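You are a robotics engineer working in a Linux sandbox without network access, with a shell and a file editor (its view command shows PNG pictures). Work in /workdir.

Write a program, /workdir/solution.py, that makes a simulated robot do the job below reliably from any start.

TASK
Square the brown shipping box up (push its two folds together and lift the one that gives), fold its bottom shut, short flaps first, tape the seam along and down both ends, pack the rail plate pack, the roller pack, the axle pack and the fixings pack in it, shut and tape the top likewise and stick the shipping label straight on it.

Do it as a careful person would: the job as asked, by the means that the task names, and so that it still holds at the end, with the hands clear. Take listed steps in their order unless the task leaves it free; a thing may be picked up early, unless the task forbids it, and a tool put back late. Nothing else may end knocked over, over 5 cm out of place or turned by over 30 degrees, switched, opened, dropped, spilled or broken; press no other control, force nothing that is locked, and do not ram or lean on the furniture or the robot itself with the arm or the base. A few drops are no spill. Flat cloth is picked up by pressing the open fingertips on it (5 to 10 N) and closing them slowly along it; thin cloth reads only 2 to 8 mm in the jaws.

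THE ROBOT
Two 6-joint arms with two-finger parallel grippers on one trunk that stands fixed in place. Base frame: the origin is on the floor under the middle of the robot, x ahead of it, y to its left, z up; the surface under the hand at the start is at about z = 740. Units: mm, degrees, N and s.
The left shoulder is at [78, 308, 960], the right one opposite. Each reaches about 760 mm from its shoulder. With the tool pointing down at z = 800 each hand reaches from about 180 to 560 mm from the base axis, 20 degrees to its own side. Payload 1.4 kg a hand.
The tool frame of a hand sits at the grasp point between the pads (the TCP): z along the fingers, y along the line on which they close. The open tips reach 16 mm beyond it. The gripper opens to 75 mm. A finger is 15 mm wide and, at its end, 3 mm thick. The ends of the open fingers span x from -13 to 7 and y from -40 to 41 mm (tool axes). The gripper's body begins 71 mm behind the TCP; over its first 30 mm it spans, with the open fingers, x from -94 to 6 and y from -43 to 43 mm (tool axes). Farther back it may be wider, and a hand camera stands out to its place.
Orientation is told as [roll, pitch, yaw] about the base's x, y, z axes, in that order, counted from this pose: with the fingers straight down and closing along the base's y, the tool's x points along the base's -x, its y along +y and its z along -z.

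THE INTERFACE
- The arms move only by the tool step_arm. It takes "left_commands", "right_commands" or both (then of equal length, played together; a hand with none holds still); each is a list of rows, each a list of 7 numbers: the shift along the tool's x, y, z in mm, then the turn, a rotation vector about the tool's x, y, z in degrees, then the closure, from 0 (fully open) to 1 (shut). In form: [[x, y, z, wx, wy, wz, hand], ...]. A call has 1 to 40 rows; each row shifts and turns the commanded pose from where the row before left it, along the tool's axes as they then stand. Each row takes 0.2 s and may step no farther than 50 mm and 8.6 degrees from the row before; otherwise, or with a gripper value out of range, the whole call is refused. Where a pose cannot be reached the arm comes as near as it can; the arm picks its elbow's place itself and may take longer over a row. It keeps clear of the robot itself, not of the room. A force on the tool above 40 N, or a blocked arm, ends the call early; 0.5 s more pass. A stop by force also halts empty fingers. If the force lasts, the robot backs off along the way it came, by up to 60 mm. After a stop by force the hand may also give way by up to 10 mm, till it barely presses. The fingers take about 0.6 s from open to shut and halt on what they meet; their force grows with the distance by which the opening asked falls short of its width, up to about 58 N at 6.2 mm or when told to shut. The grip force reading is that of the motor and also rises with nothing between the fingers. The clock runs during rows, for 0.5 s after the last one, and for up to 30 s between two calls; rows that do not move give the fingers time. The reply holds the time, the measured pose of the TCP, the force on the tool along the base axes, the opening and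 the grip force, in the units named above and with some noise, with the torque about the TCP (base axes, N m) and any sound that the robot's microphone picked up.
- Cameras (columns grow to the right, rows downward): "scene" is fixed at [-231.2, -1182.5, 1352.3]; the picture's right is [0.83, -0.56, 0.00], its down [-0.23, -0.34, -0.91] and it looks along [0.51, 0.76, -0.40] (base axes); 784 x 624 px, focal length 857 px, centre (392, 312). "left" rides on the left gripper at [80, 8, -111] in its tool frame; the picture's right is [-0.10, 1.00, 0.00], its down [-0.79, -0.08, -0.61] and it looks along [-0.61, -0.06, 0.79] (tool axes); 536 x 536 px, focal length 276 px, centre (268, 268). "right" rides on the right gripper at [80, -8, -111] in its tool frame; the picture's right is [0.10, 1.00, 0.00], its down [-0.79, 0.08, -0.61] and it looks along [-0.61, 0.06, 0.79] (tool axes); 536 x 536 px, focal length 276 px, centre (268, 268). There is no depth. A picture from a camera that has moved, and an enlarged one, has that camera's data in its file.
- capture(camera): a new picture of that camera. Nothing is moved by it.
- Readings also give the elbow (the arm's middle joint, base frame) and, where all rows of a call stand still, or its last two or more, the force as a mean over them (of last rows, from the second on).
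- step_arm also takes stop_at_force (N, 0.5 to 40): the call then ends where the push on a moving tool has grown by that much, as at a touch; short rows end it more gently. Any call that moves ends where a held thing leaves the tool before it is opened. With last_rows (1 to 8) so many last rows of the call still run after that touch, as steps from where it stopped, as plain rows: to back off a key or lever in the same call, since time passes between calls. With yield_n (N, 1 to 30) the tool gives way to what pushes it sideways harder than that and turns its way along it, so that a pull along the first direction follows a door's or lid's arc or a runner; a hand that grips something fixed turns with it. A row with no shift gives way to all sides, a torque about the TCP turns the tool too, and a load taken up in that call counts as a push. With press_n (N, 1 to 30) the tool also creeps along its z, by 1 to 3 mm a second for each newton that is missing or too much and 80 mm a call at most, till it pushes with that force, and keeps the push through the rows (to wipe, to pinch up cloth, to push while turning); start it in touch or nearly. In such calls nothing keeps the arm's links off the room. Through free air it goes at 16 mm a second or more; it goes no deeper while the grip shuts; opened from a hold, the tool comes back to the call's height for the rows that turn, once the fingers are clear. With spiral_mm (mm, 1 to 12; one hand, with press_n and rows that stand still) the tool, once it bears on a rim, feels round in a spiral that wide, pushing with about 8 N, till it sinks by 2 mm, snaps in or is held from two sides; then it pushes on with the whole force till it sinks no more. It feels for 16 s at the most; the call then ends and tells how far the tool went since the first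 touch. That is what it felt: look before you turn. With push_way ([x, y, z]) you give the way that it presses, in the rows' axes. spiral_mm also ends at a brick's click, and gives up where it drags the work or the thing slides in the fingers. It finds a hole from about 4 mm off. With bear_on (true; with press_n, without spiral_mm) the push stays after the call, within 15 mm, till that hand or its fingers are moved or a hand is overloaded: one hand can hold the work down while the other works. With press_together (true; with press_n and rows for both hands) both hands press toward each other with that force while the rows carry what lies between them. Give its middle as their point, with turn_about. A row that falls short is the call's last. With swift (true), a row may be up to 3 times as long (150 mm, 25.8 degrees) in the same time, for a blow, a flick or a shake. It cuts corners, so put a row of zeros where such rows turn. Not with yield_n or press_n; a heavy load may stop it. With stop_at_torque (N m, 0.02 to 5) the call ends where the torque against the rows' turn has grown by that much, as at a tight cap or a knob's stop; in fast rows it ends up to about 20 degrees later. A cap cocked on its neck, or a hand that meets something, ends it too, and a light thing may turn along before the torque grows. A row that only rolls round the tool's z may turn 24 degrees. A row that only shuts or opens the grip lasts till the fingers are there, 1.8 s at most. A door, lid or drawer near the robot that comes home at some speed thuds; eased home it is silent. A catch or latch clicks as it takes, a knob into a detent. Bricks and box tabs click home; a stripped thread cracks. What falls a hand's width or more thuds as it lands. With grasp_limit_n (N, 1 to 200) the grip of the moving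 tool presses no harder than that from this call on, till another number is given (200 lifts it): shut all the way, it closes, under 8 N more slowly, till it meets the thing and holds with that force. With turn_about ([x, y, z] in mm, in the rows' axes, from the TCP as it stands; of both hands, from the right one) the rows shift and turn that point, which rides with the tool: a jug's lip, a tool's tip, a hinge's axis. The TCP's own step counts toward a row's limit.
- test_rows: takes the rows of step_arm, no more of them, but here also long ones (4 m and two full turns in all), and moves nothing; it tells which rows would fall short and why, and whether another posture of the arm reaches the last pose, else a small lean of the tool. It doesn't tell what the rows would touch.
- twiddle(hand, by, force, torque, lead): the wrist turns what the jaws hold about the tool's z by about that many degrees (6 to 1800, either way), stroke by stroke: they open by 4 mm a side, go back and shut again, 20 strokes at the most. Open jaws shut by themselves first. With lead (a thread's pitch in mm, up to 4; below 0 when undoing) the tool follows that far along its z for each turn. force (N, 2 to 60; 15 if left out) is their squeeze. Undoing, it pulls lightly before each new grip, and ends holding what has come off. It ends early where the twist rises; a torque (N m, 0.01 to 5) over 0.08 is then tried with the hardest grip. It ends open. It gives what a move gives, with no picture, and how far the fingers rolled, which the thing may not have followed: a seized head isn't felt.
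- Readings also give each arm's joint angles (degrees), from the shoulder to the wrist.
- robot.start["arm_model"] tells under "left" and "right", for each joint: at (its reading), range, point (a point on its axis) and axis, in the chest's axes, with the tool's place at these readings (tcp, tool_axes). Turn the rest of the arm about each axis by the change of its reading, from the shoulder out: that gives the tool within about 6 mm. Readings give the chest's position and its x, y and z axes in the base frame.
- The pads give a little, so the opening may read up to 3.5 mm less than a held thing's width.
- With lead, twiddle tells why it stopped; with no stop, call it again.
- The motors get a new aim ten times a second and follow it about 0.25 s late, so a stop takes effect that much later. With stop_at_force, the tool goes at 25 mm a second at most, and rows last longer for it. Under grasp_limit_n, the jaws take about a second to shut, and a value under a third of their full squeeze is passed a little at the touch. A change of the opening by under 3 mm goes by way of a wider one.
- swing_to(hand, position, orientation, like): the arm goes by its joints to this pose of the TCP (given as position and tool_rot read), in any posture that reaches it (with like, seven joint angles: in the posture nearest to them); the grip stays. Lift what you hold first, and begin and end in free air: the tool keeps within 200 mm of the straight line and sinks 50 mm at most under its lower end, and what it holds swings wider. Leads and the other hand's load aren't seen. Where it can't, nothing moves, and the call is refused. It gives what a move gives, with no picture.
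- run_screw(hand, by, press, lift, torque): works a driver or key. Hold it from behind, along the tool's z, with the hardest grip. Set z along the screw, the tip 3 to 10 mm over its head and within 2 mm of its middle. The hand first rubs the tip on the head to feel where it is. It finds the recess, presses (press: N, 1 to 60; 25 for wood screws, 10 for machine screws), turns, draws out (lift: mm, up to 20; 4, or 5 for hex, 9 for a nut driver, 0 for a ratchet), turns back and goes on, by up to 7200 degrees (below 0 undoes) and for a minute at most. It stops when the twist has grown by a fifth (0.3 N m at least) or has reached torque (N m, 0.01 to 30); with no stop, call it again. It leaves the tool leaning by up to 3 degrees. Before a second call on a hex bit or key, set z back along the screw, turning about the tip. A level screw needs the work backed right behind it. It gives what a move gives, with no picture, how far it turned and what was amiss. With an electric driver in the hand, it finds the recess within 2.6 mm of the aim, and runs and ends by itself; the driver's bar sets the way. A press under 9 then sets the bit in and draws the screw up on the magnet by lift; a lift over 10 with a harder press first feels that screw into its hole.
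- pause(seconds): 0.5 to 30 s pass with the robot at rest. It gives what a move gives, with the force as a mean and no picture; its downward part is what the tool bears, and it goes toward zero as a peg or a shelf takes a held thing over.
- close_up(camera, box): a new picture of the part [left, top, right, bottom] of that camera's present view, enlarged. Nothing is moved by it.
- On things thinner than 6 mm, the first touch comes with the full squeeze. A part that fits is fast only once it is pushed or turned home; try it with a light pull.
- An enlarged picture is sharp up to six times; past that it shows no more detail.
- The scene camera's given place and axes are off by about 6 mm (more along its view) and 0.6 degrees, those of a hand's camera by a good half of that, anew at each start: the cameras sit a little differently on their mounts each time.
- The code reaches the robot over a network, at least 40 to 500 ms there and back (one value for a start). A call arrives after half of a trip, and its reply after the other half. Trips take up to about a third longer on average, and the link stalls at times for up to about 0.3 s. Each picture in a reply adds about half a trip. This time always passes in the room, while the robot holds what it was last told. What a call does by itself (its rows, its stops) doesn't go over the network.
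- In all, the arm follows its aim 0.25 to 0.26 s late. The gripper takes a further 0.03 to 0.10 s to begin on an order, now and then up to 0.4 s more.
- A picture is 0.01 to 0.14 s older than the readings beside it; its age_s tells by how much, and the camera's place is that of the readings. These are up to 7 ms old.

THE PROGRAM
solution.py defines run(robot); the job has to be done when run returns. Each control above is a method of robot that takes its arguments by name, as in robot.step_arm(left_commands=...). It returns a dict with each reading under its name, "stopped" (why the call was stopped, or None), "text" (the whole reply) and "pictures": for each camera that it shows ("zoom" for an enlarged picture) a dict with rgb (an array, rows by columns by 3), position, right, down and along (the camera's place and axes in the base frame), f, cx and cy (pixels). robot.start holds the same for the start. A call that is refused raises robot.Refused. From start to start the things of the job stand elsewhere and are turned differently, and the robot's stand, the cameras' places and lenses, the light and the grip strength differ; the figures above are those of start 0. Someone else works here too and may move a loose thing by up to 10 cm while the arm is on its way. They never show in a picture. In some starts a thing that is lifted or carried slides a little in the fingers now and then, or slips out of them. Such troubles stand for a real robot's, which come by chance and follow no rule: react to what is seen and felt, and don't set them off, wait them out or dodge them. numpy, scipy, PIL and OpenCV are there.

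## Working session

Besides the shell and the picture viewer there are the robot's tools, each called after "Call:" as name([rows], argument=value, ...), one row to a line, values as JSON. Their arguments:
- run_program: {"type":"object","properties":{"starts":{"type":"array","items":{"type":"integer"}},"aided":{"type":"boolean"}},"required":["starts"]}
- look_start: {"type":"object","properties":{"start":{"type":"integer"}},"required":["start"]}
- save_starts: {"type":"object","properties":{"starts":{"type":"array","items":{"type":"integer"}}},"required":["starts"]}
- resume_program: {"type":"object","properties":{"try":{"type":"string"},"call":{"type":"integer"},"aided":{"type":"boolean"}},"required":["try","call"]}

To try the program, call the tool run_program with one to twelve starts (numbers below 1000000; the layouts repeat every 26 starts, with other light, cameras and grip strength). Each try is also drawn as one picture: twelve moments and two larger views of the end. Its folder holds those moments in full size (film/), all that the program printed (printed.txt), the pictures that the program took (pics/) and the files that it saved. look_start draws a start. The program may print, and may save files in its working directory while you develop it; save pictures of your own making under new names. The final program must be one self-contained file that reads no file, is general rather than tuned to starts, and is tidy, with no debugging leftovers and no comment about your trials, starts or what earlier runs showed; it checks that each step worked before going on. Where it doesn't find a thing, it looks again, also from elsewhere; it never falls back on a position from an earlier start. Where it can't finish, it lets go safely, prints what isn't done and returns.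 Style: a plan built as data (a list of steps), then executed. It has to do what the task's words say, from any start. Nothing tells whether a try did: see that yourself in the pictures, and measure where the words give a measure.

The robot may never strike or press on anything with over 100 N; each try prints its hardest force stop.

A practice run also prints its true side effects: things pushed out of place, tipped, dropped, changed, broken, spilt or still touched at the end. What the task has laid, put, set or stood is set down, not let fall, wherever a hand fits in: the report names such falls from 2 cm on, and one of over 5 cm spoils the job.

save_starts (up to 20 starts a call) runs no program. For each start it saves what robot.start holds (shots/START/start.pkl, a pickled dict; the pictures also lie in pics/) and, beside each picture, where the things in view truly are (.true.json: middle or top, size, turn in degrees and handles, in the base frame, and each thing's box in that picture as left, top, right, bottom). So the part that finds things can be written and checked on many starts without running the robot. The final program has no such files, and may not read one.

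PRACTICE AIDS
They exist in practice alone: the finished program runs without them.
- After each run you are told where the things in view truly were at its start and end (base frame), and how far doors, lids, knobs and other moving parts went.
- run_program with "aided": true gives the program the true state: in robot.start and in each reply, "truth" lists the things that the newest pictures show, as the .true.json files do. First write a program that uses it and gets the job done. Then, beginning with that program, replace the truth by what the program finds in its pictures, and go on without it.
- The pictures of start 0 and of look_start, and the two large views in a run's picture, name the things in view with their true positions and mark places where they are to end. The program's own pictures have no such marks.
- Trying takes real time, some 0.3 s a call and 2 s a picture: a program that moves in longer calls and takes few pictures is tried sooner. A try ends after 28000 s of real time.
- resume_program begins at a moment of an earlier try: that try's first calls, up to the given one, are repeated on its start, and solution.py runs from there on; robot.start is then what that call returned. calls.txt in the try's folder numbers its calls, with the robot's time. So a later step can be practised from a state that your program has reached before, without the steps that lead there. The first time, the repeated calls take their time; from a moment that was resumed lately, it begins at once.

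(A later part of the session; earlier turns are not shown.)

```bash
cd /workdir && wc -l src/*.py
```

```text
   121 src/a_geom.py
   194 src/b_body.py
   224 src/c_rig.py
   117 src/d_things.py
   194 src/e_sight.py
   110 src/f_eyes.py
   158 src/g_find.py
   124 src/h_look.py
   271 src/j_packs.py
   121 src/k_square.py
   143 src/l_carry.py
   169 src/m_flaps.py
   374 src/n_tape.py
   128 src/o_label.py
   115 src/z_plan.py
  2563 total
```

```bash
cd /workdir && cat src/a_geom.py src/b_body.py src/c_rig.py
```

```text
import itertools
import math
import re

import cv2
import numpy as np
from scipy.linalg import block_diag
from scipy.spatial.transform import Rotation

# ---------------------------------------------------------------- geometry
# Poses are 4 x 4 matrices in the base frame; lengths are mm, angles degrees.

SIDES = ("left", "right")
TABLE = 740.0
EX, EY, EZ = np.eye(3)
TOOL_DOWN = np.diag([-1.0, 1.0, -1.0])


def vec(*values):
    return np.array(values, float)


def norm(v):
    return math.hypot(*v)


def unit(v):
    return np.asarray(v, float) / max(norm(v), 1e-9)


def sin(angle):
    return math.sin(math.radians(angle))


def cos(angle):
    return math.cos(math.radians(angle))


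def heading(v):
    return math.degrees(math.atan2(v[1], v[0]))


def wrap(angle, period=360.0):
    return (angle + period / 2) % period - period / 2


def turn(axis, angle):
    return from_rotvec(unit(axis) * angle)


def from_rotvec(w):
    return cv2.Rodrigues(np.radians(np.asarray(w, float)))[0]


def to_rotvec(rot):
    return np.degrees(Rotation.from_matrix(rot).as_rotvec())


def pose(point=(0, 0, 0), rot=None):
    m = np.eye(4)
    m[:3, 3] = point
    if rot is not None:
        m[:3, :3] = rot
    return m


def small_pose(six):
    return pose(six[:3], from_rotvec(six[3:]))


def flat_pose(x, y, z, yaw):
    return pose((x, y, z), turn(EZ, yaw))


def inverse(m):
    return pose(-m[:3, :3].T @ m[:3, 3], m[:3, :3].T)


def apply(m, points):
    return np.asarray(points, float) @ m[:3, :3].T + m[:3, 3]


def shifted(m, by):
    return pose(m[:3, 3] + by, m[:3, :3])


def blend(a, b, share):
    w = to_rotvec(a[:3, :3].T @ b[:3, :3])
    return pose(a[:3, 3] + share * (b[:3, 3] - a[:3, 3]), a[:3, :3] @ from_rotvec(share * w))


def gap(a, b):
    """Distance and angle between two poses."""
    return norm(a[:3, 3] - b[:3, 3]), norm(to_rotvec(a[:3, :3].T @ b[:3, :3]))


def strayed(a, b, distance, angle):
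    return bool(np.any(np.greater(gap(a, b), (distance, angle))))


def tool_axes(along, closing):
    """Tool orientation with the fingers along one direction, closing as nearly as can be along another."""
    z = unit(along)
    y = unit(np.asarray(closing, float) - np.dot(closing, z) * z)
    return np.column_stack([np.cross(y, z), y, z])


def pointing(lean_x, lean_y, roll):
    """Tool pointing down and toward +x and +y by two angles; at roll 0 it closes along x with its camera toward -y."""
    along = unit((math.tan(math.radians(lean_x)), math.tan(math.radians(lean_y)), -1))
    return turn(along, -roll) @ tool_axes(along, -EX)


def level(v):
    return vec(v[0], v[1], 0)


def ramp(value, at, gives):
    return float(np.interp(value, at, gives))


# ---------------------------------------------------------------- the arms
# Joints: base, shoulder, elbow, wrist pitch, wrist yaw, roll; both arms are counted in the same sense.

ARM_BASE = {"left": vec(60, 300, 960), "right": vec(60, -300, 960)}
SHOULDER_OUT, UPPER_ARM, FOREARM, FOREARM_RISE, WRIST_LINK = 20.0, 264.0, 245.0, 60.0, 74.0
WRIST_IN_TOOL = vec(-44.0, 0.0, -166.3)
TIP = vec(-1, 0, 16)
JOINT_LOW = vec(-148, -88, 31, -88, -88, -118)  # with a straighter elbow the force readings run wild
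JOINT_HIGH = vec(148, 118, 175, 88, 88, 118)
JOINT_ZERO = vec(0, 0, 90, 0, 0, 0)
ARM_CHAIN = [(vec(0, 0, 0), EZ), (vec(SHOULDER_OUT, 0, 0), EY), (vec(0, 0, UPPER_ARM), EY),
             (vec(FOREARM, 0, FOREARM_RISE), EY), (vec(WRIST_LINK, 0, 0), EZ), (vec(0, 0, 0), EX)]
TOOL_ON_WRIST = pose((166.3, 0, -44.0), np.array([[0, 0, 1.0], [0, 1, 0], [-1, 0, 0]]))
GIVE = np.degrees(1 / vec(80, 80, 80, 10, 10, 10))  # degrees per N m by which a joint trails its command
MOST_LEAD = 88.0  # an arm that trails its command by much more counts as blocked
FLEX = vec(0, 0.09, 0.04, 0.85, 0.85, 0.85)  # degrees per N m by which a link bends, unseen by the readings
USUAL_ERRORS = vec(0, -0.4, 0.2, *np.zeros(7), -1, *np.zeros(7))

# An arm is a set of balls: x, y, z in the tool frame, and radius.
FINGER_BALLS = np.array([(3, 1, 13, 3), (-6, 1, 13, 3), (2, 2, -5, 5), (-22, 2, -5, 5), (0, 6, -25, 8),
                         (-42, 5, -25, 8), (-3, 13, -46, 11), (-48, 13, -46, 11), (-86, 4, -46, 9)], float)
HAND_BALLS = np.array([(-44, 0, -90, 35), (-44, 0, -128, 33), (-44, 0, -166, 37), (-20, 35, -66, 16),
                       (-20, -35, -66, 16), (-68, 35, -66, 16), (-68, -35, -66, 16), (88, 0, -120, 19),
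                       (55, 0, -110, 9), (20, 0, -100, 9)], float)
FINGER_COUNT = 2 * len(FINGER_BALLS)
HAND_COUNT = FINGER_COUNT + len(HAND_BALLS)
ARM_COUNT = HAND_COUNT + 13


def solve_joints(tool):
    """Joint angles for a tool pose, given from the arm's base, and how far the arm is from full stretch."""
    wrist = apply(tool, WRIST_IN_TOOL)
    base = heading(wrist)
    plane = turn(EZ, base)
    along = plane.T @ tool[:3, 2]
    yaw = math.degrees(math.asin(min(1.0, max(-1.0, along[1]))))
    dip = wrap(heading((along[0], -along[2])) - 45) + 45
    out = math.hypot(wrist[0], wrist[1]) - SHOULDER_OUT - WRIST_LINK * cos(dip)
    up = wrist[2] + WRIST_LINK * sin(dip)
    span, fore = math.hypot(out, up), math.hypot(FOREARM, FOREARM_RISE)
    used = min(max(span, 20.0), UPPER_ARM + fore - 0.01)
    inner = math.degrees(math.acos((UPPER_ARM ** 2 + used ** 2 - fore ** 2) / (2 * UPPER_ARM * used)))
    shoulder = heading((up, out)) - inner
    fore_dip = heading((FOREARM, FOREARM_RISE)) - heading(vec(out, up) - UPPER_ARM * vec(sin(shoulder), cos(shoulder)))
    roll_frame = (plane @ turn(EY, dip) @ turn(EZ, yaw)).T @ tool[:3, 1]
    joints = vec(base, shoulder, 90 + fore_dip - shoulder, dip - fore_dip, yaw, heading(roll_frame[1:]))
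    return joints, UPPER_ARM + fore - span


def chain(base, joints):
    """Tool pose, and a point and the direction of each joint's axis."""
    m, points, axes = base, [], []
    for (offset, axis), angle in zip(ARM_CHAIN, joints - JOINT_ZERO):
        m = m @ pose(offset, from_rotvec(axis * angle))
        points.append(m[:3, 3])
        axes.append(m[:3, :3] @ axis)
    return m @ TOOL_ON_WRIST, np.array(points), np.array(axes)


def torques(points, axes, at, force):
    """Torque (N m) about each joint of a force that acts at a point."""
    return np.sum(np.cross(at - points, force) * axes, axis=1) / 1000


def sag(joints):
    """How far the links bend under their own weight."""
    tool, points, axes = chain(np.eye(4), joints)
    masses = [(6, 7, apply(tool, (-38, 0, -95))), (4, 4, points[4]), (3, 6.5, points[3]), (2, 11.5, points[2])]
    total = np.zeros(6)
    for count, weight, at in masses:
        arm = at - points[:count]
        total[:count] += weight * (arm[:, 0] * axes[:count, 1] - arm[:, 1] * axes[:count, 0]) / 1000
    return FLEX * total


class Load:
    """What a hand holds. The grip is the tool's pose in the thing's frame, in which its centre and balls are given too."""

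    def __init__(self, name=None, grip=np.eye(4), weight=0.0, centre=(0, 0, 0), balls=()):
        self.name, self.grip, self.weight = name, grip, weight
        self.centre, self.balls = apply(inverse(grip), centre), moved_balls(inverse(grip), np.reshape(balls, (-1, 4)))


class Arm:
    """One arm. Its errors are: six joint offsets, the shift and tilt of its base, and those of its camera."""

    def __init__(self, side, errors=USUAL_ERRORS, load=None):
        self.side, self.outward = side, -1.0 if side == "left" else 1.0
        self.opening, self.load = 75.0, load or Load()
        self.set_errors(errors)

    def set_errors(self, errors):
        self.errors = errors
        self.base = pose(ARM_BASE[self.side]) @ small_pose(errors[6:12])
        self.stand = [(self.base @ shifted(frame, -ARM_BASE[self.side]), half) for frame, half in STAND_BLOCKS[:2]]

    def joints(self, tool):
        return solve_joints(inverse(self.base) @ tool)[0]

    def tool(self, joints):
        return chain(self.base, joints)[0]

    def unwound(self, tool):
        """A pose, rolled back a little if it takes the last joint too near its limit."""
        roll = self.joints(tool)[5] - self.errors[5]
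        back = np.sign(roll) * ramp(abs(roll) - JOINT_HIGH[5], (-8, 12), (0, -20))
        return tool @ pose(WRIST_IN_TOOL, turn(EZ, back)) @ pose(-WRIST_IN_TOOL)

    def true_pose(self, read):
        joints = solve_joints(shifted(read, -ARM_BASE[self.side]))[0] + self.errors[:6]
        return self.tool(joints + sag(joints))

    def read_pose(self, true):
        joints = self.joints(true)
        return chain(pose(ARM_BASE[self.side]), np.clip(joints - sag(joints) - self.errors[:6], JOINT_LOW, JOINT_HIGH))[0]

    def strain(self, tool, force, at):
        """The joint angles at a pose, and their torques when a point of the tool exerts a force."""
        joints = self.joints(tool)
        _, points, axes = chain(self.base, joints)
        return joints, torques(points, axes, apply(tool, at), np.asarray(force, float))

    def pressing(self, tool, force, at=TIP):
        """The pose to ask for so that the soft arm, standing at the tool pose, exerts a force with one of its points."""
        joints, torque = self.strain(tool, force, at)
        lead = GIVE * torque
        return self.tool(joints + lead / max(1.0, gap(tool, self.tool(joints + lead))[0] / MOST_LEAD))

    def against_load(self, tool, give):
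        """The pose that results where each joint yields to lifting the load by so many degrees per N m."""
        if not self.load.weight:
            return tool
        joints, torque = self.strain(tool, self.load.weight * EZ, self.load.centre)
        return self.tool(joints + give * torque)

    def shape(self, tool, opening=None):
        """The balls of the arm (fingers, hand, links, load), and the room left to its limits and to itself."""
        joints, slack = solve_joints(inverse(self.base) @ tool)
        _, points, axes = chain(self.base, joints)
        shoulder, elbow, pitch, wrist = points[1:5]
        finger = FINGER_BALLS + (0, (self.opening if opening is None else opening) / 2, 0, 0)
        hand = np.vstack([np.stack([finger, finger * (1, -1, 1, 1)], axis=1).reshape(-1, 4), HAND_BALLS])
        bend = elbow + turn(axes[1], joints[1] + joints[2] - 90) @ EZ * FOREARM_RISE
        elbow_motor = bend + 26 * unit(pitch - bend) + 8 * unit(elbow - bend) - 37 * axes[1]
        links = [(*(wrist + 55 * axes[4]), 34), (*(wrist + 82 * axes[4]), 35), (*pitch, 42), (*elbow_motor, 41)]
        links += [(*(pitch + share * (bend - pitch)), 34) for share in (0.25, 0.5, 0.75, 1.0)]
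        links += [(*(elbow + share * (shoulder - elbow)), radius)
                  for share, radius in ((0, 50), (0.3, 38), (0.55, 38), (0.8, 40), (1, 50))]
        balls = np.vstack([moved_balls(tool, hand), links, moved_balls(tool, self.load.balls)])
        carried = np.delete(balls, np.s_[HAND_COUNT:ARM_COUNT], axis=0)
        read = joints - self.errors[:6]
        spare = min(np.delete(read - JOINT_LOW, 2).min(), np.min(JOINT_HIGH - read), slack / 2 - 2, norm(level(wrist - points[0])) / 2 - 45,
                    between(carried, np.array(links[-4:])) - 10, clearances(balls[:HAND_COUNT + 3], self.stand).min() / 2 - 4)
        return balls, float(spare)


# ---------------------------------------------------------------- room
# Everything that is not an arm is a block: a pose and three half sizes.

def moved_balls(frame, balls):
    return np.column_stack([apply(frame, balls[:, :3]), balls[:, 3]])


def between(some, others):
    """Room between two sets of balls."""
    return float(np.min(np.linalg.norm(some[:, None, :3] - others[:, :3], axis=2) - some[:, 3:] - others[:, 3]))


def block(frame, low, high):
    low, high = vec(*low), vec(*high)
    return frame @ pose((low + high) / 2), (high - low) / 2


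def speckle(solid):
    """Balls of no size all over a block."""
    frame, half = solid
    grid = np.stack(np.meshgrid(*[np.linspace(-size, size, int(size / 13) + 2) for size in half], 0), axis=-1).reshape(-1, 4)
    return moved_balls(frame, grid[np.any(np.abs(grid[:, :3]) > half - 0.01, axis=1)])


def clearances(balls, blocks):
    """Room between each ball and the nearest block; below zero inside one."""
    if not blocks:
        return np.full(len(balls), 999.0)
    frames, halves = np.array([b[0] for b in blocks]), np.array([b[1] for b in blocks])
    beyond = np.abs((balls[None, :, :3] - frames[:, None, :3, 3]) @ frames[:, :3, :3]) - halves[:, None]
    return (np.linalg.norm(np.maximum(beyond, 0), axis=2) + np.minimum(beyond.max(axis=2), 0)).min(axis=0) - balls[:, 3]


TABLE_BLOCK = block(np.eye(4), (-300, -1500, 0), (1500, 1500, TABLE))
STAND_BLOCKS = [block(np.eye(4), (-400, -450, 800), (160, 450, 862)), block(np.eye(4), (-400, -450, 0), (115, 450, 800)),
                block(np.eye(4), (-60, -35, 0), (15, 35, 1700))]


# ---------------------------------------------------------------- moving

class Trouble(Exception):
    """A step did not go as it should."""


def tip_at(point, axes, at=TIP):
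    """The tool pose that has these axes and puts one of the tool's points at a place."""
    return pose(np.asarray(point, float) - axes @ at, axes)


def posture_room(arm, cases, opening, enough=-1e9):
    """The least room over cases of a tool pose, blocks and maybe the other arm's balls; the fingertips may touch."""
    least = 99.0
    for tool, blocks, *others in cases:
        balls, spare = arm.shape(tool, opening)
        room = clearances(balls, blocks)
        least = min(least, 2 * spare, room[FINGER_COUNT:ARM_COUNT].min(), 2 * room[8:FINGER_COUNT].min() + 18, 4 * room[4:8].min() + 40,
                    *(between(balls, other) - 10 for other in others))
        if least < enough:
            break
    return least


def best_posture(arm, cases, spans, opening=0.0, tries=100):
    """Seeks the numbers whose cases leave an arm ample room; spans holds the least, the usual and the most of each."""
    chance, (low, usual, high) = np.random.default_rng(0), np.array(spans, float).T

    def merit(numbers, enough=-1e9):
        oddness = 4 * norm((numbers - usual) / (high - low))
        return min(30, posture_room(arm, cases(*numbers), opening, enough + oddness)) - oddness

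    found = []
    for numbers in [usual] + sorted(chance.uniform(low, high, (tries, len(low))), key=lambda seed: -merit(seed, -40))[:2]:
        best = merit(numbers)
        for spread in np.linspace(0.16, 0.01, tries):
            trial = np.clip(numbers + (high - low) * chance.normal(0, spread, len(low)) * (chance.random(len(low)) < 0.6), low, high)
            gained = merit(trial, best)
            if gained > best:
                numbers, best = trial, gained
        found.append((numbers, best))
    return max(found, key=lambda pair: pair[1])


def choose(arm, cases, spans, opening=0.0, tries=100):
    numbers, room = best_posture(arm, cases, spans, opening, tries)
    if room < -8:
        raise Trouble("the %s arm has no room for this" % arm.side)
    return numbers


class Rig:
    """Moves the arms. Poses given to it and by it are true ones; it turns them into what the motors read."""

    def __init__(self, robot):
        self.robot, self.reply = robot, robot.pause(seconds=0.5)
        self.left, self.right = self.arms = Arm("left"), Arm("right")
        self.command, self.aim, self.squeeze, self.adrift, self.chance = {}, {}, {}, set(), np.random.default_rng(0)
        for arm in self.arms:
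            arm.opening = self.width(arm)
            self.squeeze[arm] = self.reply[arm.side + "_finger_force"] > 8
            self.take_over(arm)

    def other(self, arm):
        return self.right if arm is self.left else self.left

    def read(self, arm):
        roll, pitch, yaw = self.reply[arm.side + "_tool_rot"]
        return pose(self.reply[arm.side + "_position"], turn(EZ, yaw) @ turn(EY, pitch) @ turn(EX, roll) @ TOOL_DOWN)

    def at(self, arm):
        return arm.against_load(arm.true_pose(self.read(arm)), -FLEX)

    def tip(self, arm):
        return apply(self.at(arm), TIP)

    def force(self, arm):
        return vec(*self.reply[arm.side + "_wrist_force"])

    def width(self, arm):
        return self.reply[arm.side + "_width"]

    def take_over(self, arm):
        self.aim[arm] = self.at(arm)
        self.command[arm] = arm.against_load(self.read(arm), GIVE)

    def anchor(self, arm):
        """Rows count from the last command, which a stop leaves uncertain; a swing makes it known again."""
        angles = Rotation.from_matrix(self.command[arm][:3, :3] @ TOOL_DOWN).as_euler("xyz", degrees=True)
        self.adrift.discard(arm)
        self.reply = self.robot.swing_to(hand=arm.side, position=self.command[arm][:3, 3].tolist(), orientation=angles.tolist(),
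                                         like=self.reply[arm.side + "_joint angles"])

    def wait(self, seconds):
        self.reply = self.robot.pause(seconds=seconds)

    def rows(self, arm, poses):
        """Rows that lead an arm through poses, and the commands before and after each."""
        commands, rows = [self.command[arm]], []
        closure = 1.0 if self.squeeze[arm] else min(1.0, max(0.0, 1 - arm.opening / 75))
        for tool in poses:
            step = inverse(commands[-1]) @ arm.read_pose(arm.against_load(tool, GIVE + FLEX))
            six = np.append(step[:3, 3], to_rotvec(step[:3, :3]))
            six /= max(1.0, norm(six[:3]) / 49.5, norm(six[3:]) / 8.5)
            rows.append([float(value) for value in six] + [closure])
            commands.append(commands[-1] @ small_pose(six))
        return rows, commands

    def in_steps(self, paths, speed, spin):
        """The paths of the arms, cut into equally many rows."""
        paths = {arm: [self.aim[arm]] + (path if isinstance(path, list) else [path]) for arm, path in paths.items()}
        length = max(len(path) for path in paths.values())
        paths = {arm: path + path[-1:] * (length - len(path)) for arm, path in paths.items()}
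        fine = {arm: [] for arm in paths}
        for i in range(1, length):
            gaps = np.max([gap(path[i - 1], path[i]) for path in paths.values()], axis=0)
            count = max(1, math.ceil(max(gaps / (0.2 * speed, 0.2 * spin))))
            for arm, path in paths.items():
                fine[arm] += [blend(path[i - 1], path[i], (k + 1) / count) for k in range(count)]
        return fine

    def move(self, paths, speed=100.0, spin=30.0, rest=0, **options):
        """Leads arms along straight lines through poses; paths maps each arm to a pose or a list of them."""
        fine = {arm: path + path[-1:] * rest for arm, path in self.in_steps(paths, speed, spin).items()}
        for first in range(0, max(len(path) for path in fine.values()), 40):
            plans = {arm: self.rows(arm, path[first:first + 40]) for arm, path in fine.items()}
            self.reply = self.robot.step_arm(**{arm.side + "_commands": rows for arm, (rows, _) in plans.items()}, **options)
            stop, short = self.reply["stopped"], re.search(r"out of reach.*?row (\d+)", self.reply["text"])
            for arm, (rows, commands) in plans.items():
                done = int(short[1]) if short else len(rows)
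                self.command[arm], self.aim[arm] = commands[done], fine[arm][first + done - 1]
            for arm in self.arms if stop else ():
                if "(%s hand): the held thing left" % arm.side in stop:
                    arm.load = Load()
                self.take_over(arm)
            if stop or short:
                self.adrift.update(self.arms)
                raise Trouble(stop or "a pose was out of reach")

    def jaws(self, arm, opening, rest=2):
        arm.opening, self.squeeze[arm] = opening, False
        self.move({arm: self.aim[arm]}, rest=rest)

    def grip(self, arm, force):
        """Shuts the jaws on something and tells their width."""
        self.squeeze[arm] = True
        self.move({arm: self.aim[arm]}, rest=4, grasp_limit_n=force)
        arm.opening = self.width(arm)
        return arm.opening

    def settle(self, arm, goal):
        """Makes up for what a free hand trails by; returns that correction, to be put before later poses."""
        trim = goal @ inverse(self.at(arm)) @ self.aim[arm] @ inverse(goal)
        if gap(trim @ goal, goal)[0] > 25:
            raise Trouble("a hand is held back by something")
        self.move({arm: trim @ goal}, speed=40, rest=1)
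        return trim

    def room(self, arm, tool, blocks, others=None):
        """The least room that an arm has at a pose."""
        balls, spare = arm.shape(tool)
        room = min(4 * spare, clearances(balls, blocks).min())
        return room if others is None else min(room, between(balls, others) - 15)

    def route(self, arm, goal, blocks, margin=18.0):
        """Joint angles along a free way to a goal, or None."""
        others = self.other(arm).shape(self.at(self.other(arm)))[0]
        ends = [self.aim[arm], goal]
        rooms = [self.room(arm, end, blocks, others) for end in ends]
        if rooms[1] < -5:
            return None

        def roomy(tool):
            room = self.room(arm, tool, blocks, others)
            return room >= margin or any(room >= there - 3 + 0.15 * np.dot(gap(tool, end), (1, 2)) for end, there in zip(ends, rooms))

        def spread(a, b):
            return [a + (b - a) * share for share in np.linspace(0, 1, int(np.max(np.abs(b - a) * (3, 3, 3, 2, 2, 1)) / 7) + 2)[1:]]

        def free(a, b):
            points = spread(a, b)
            return all(roomy(arm.tool(joints)) for joints in points[::-4] + points)

        def straightened(way):
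            for i in range(len(way) - 2, 0, -1):
                if free(way[i - 1], way[i + 1]):
                    del way[i]
            return way[:1] + [joints for a, b in zip(way, way[1:]) for joints in spread(a, b)]

        trees, chance = [[[arm.joints(end)]] for end in ends], self.chance
        for attempt in range(-1, 240):
            side = attempt % 2
            way = trees[side][0]
            if attempt >= 0:
                way = trees[side][0 if attempt < 8 else chance.integers(len(trees[side]))]
                tool = arm.tool(way[-1])
                if attempt < 8:
                    step = arm.joints(shifted(tool, (60 * EZ, 130 * EZ, -70 * tool[:3, 2], 200 * EZ - 60 * EX)[attempt // 2]))
                else:
                    step = way[-1] + chance.uniform(0, 0.6) * (trees[1 - side][0][0] - way[-1]) + chance.normal(0, 18, 6) - (0, 10, 0, 0, 0, 0)
                if not free(way[-1], step):
                    continue
                way = way + [step]
                trees[side].append(way)
            for rest in sorted(trees[1 - side], key=lambda other: norm(other[-1] - way[-1]))[:3]:
                if free(way[-1], rest[-1]):
                    return straightened(rest + way[::-1] if side else way + rest[::-1])
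        return None

    def travel(self, arm, goal, blocks, opening=None):
        """Takes one arm through free air to a pose."""
        if opening is not None:
            arm.opening, self.squeeze[arm] = opening, False
        way = self.route(arm, goal, blocks) or self.route(arm, goal, blocks, margin=6.0)
        if way is None:
            raise Trouble("there is no free way for the %s arm" % arm.side)
        poses, row = [arm.tool(joints) for joints in way], (32, 6.5) if arm.load.weight else (46, 8)
        marks = np.cumsum([0] + [max(np.divide(gap(a, b), row)) + 1e-6 for a, b in zip(poses, poses[1:])])
        stops = np.append(np.linspace(0, marks[-1], math.ceil(marks[-1]) + 1)[1:-1], (max(0, marks[-1] - 0.3), marks[-1]))
        self.move({arm: [arm.tool(vec(*(np.interp(stop, marks, angles) for angles in np.transpose(way)))) for stop in stops]}, 247, 42.4, rest=1)
        if arm in self.adrift:
            self.anchor(arm)
```

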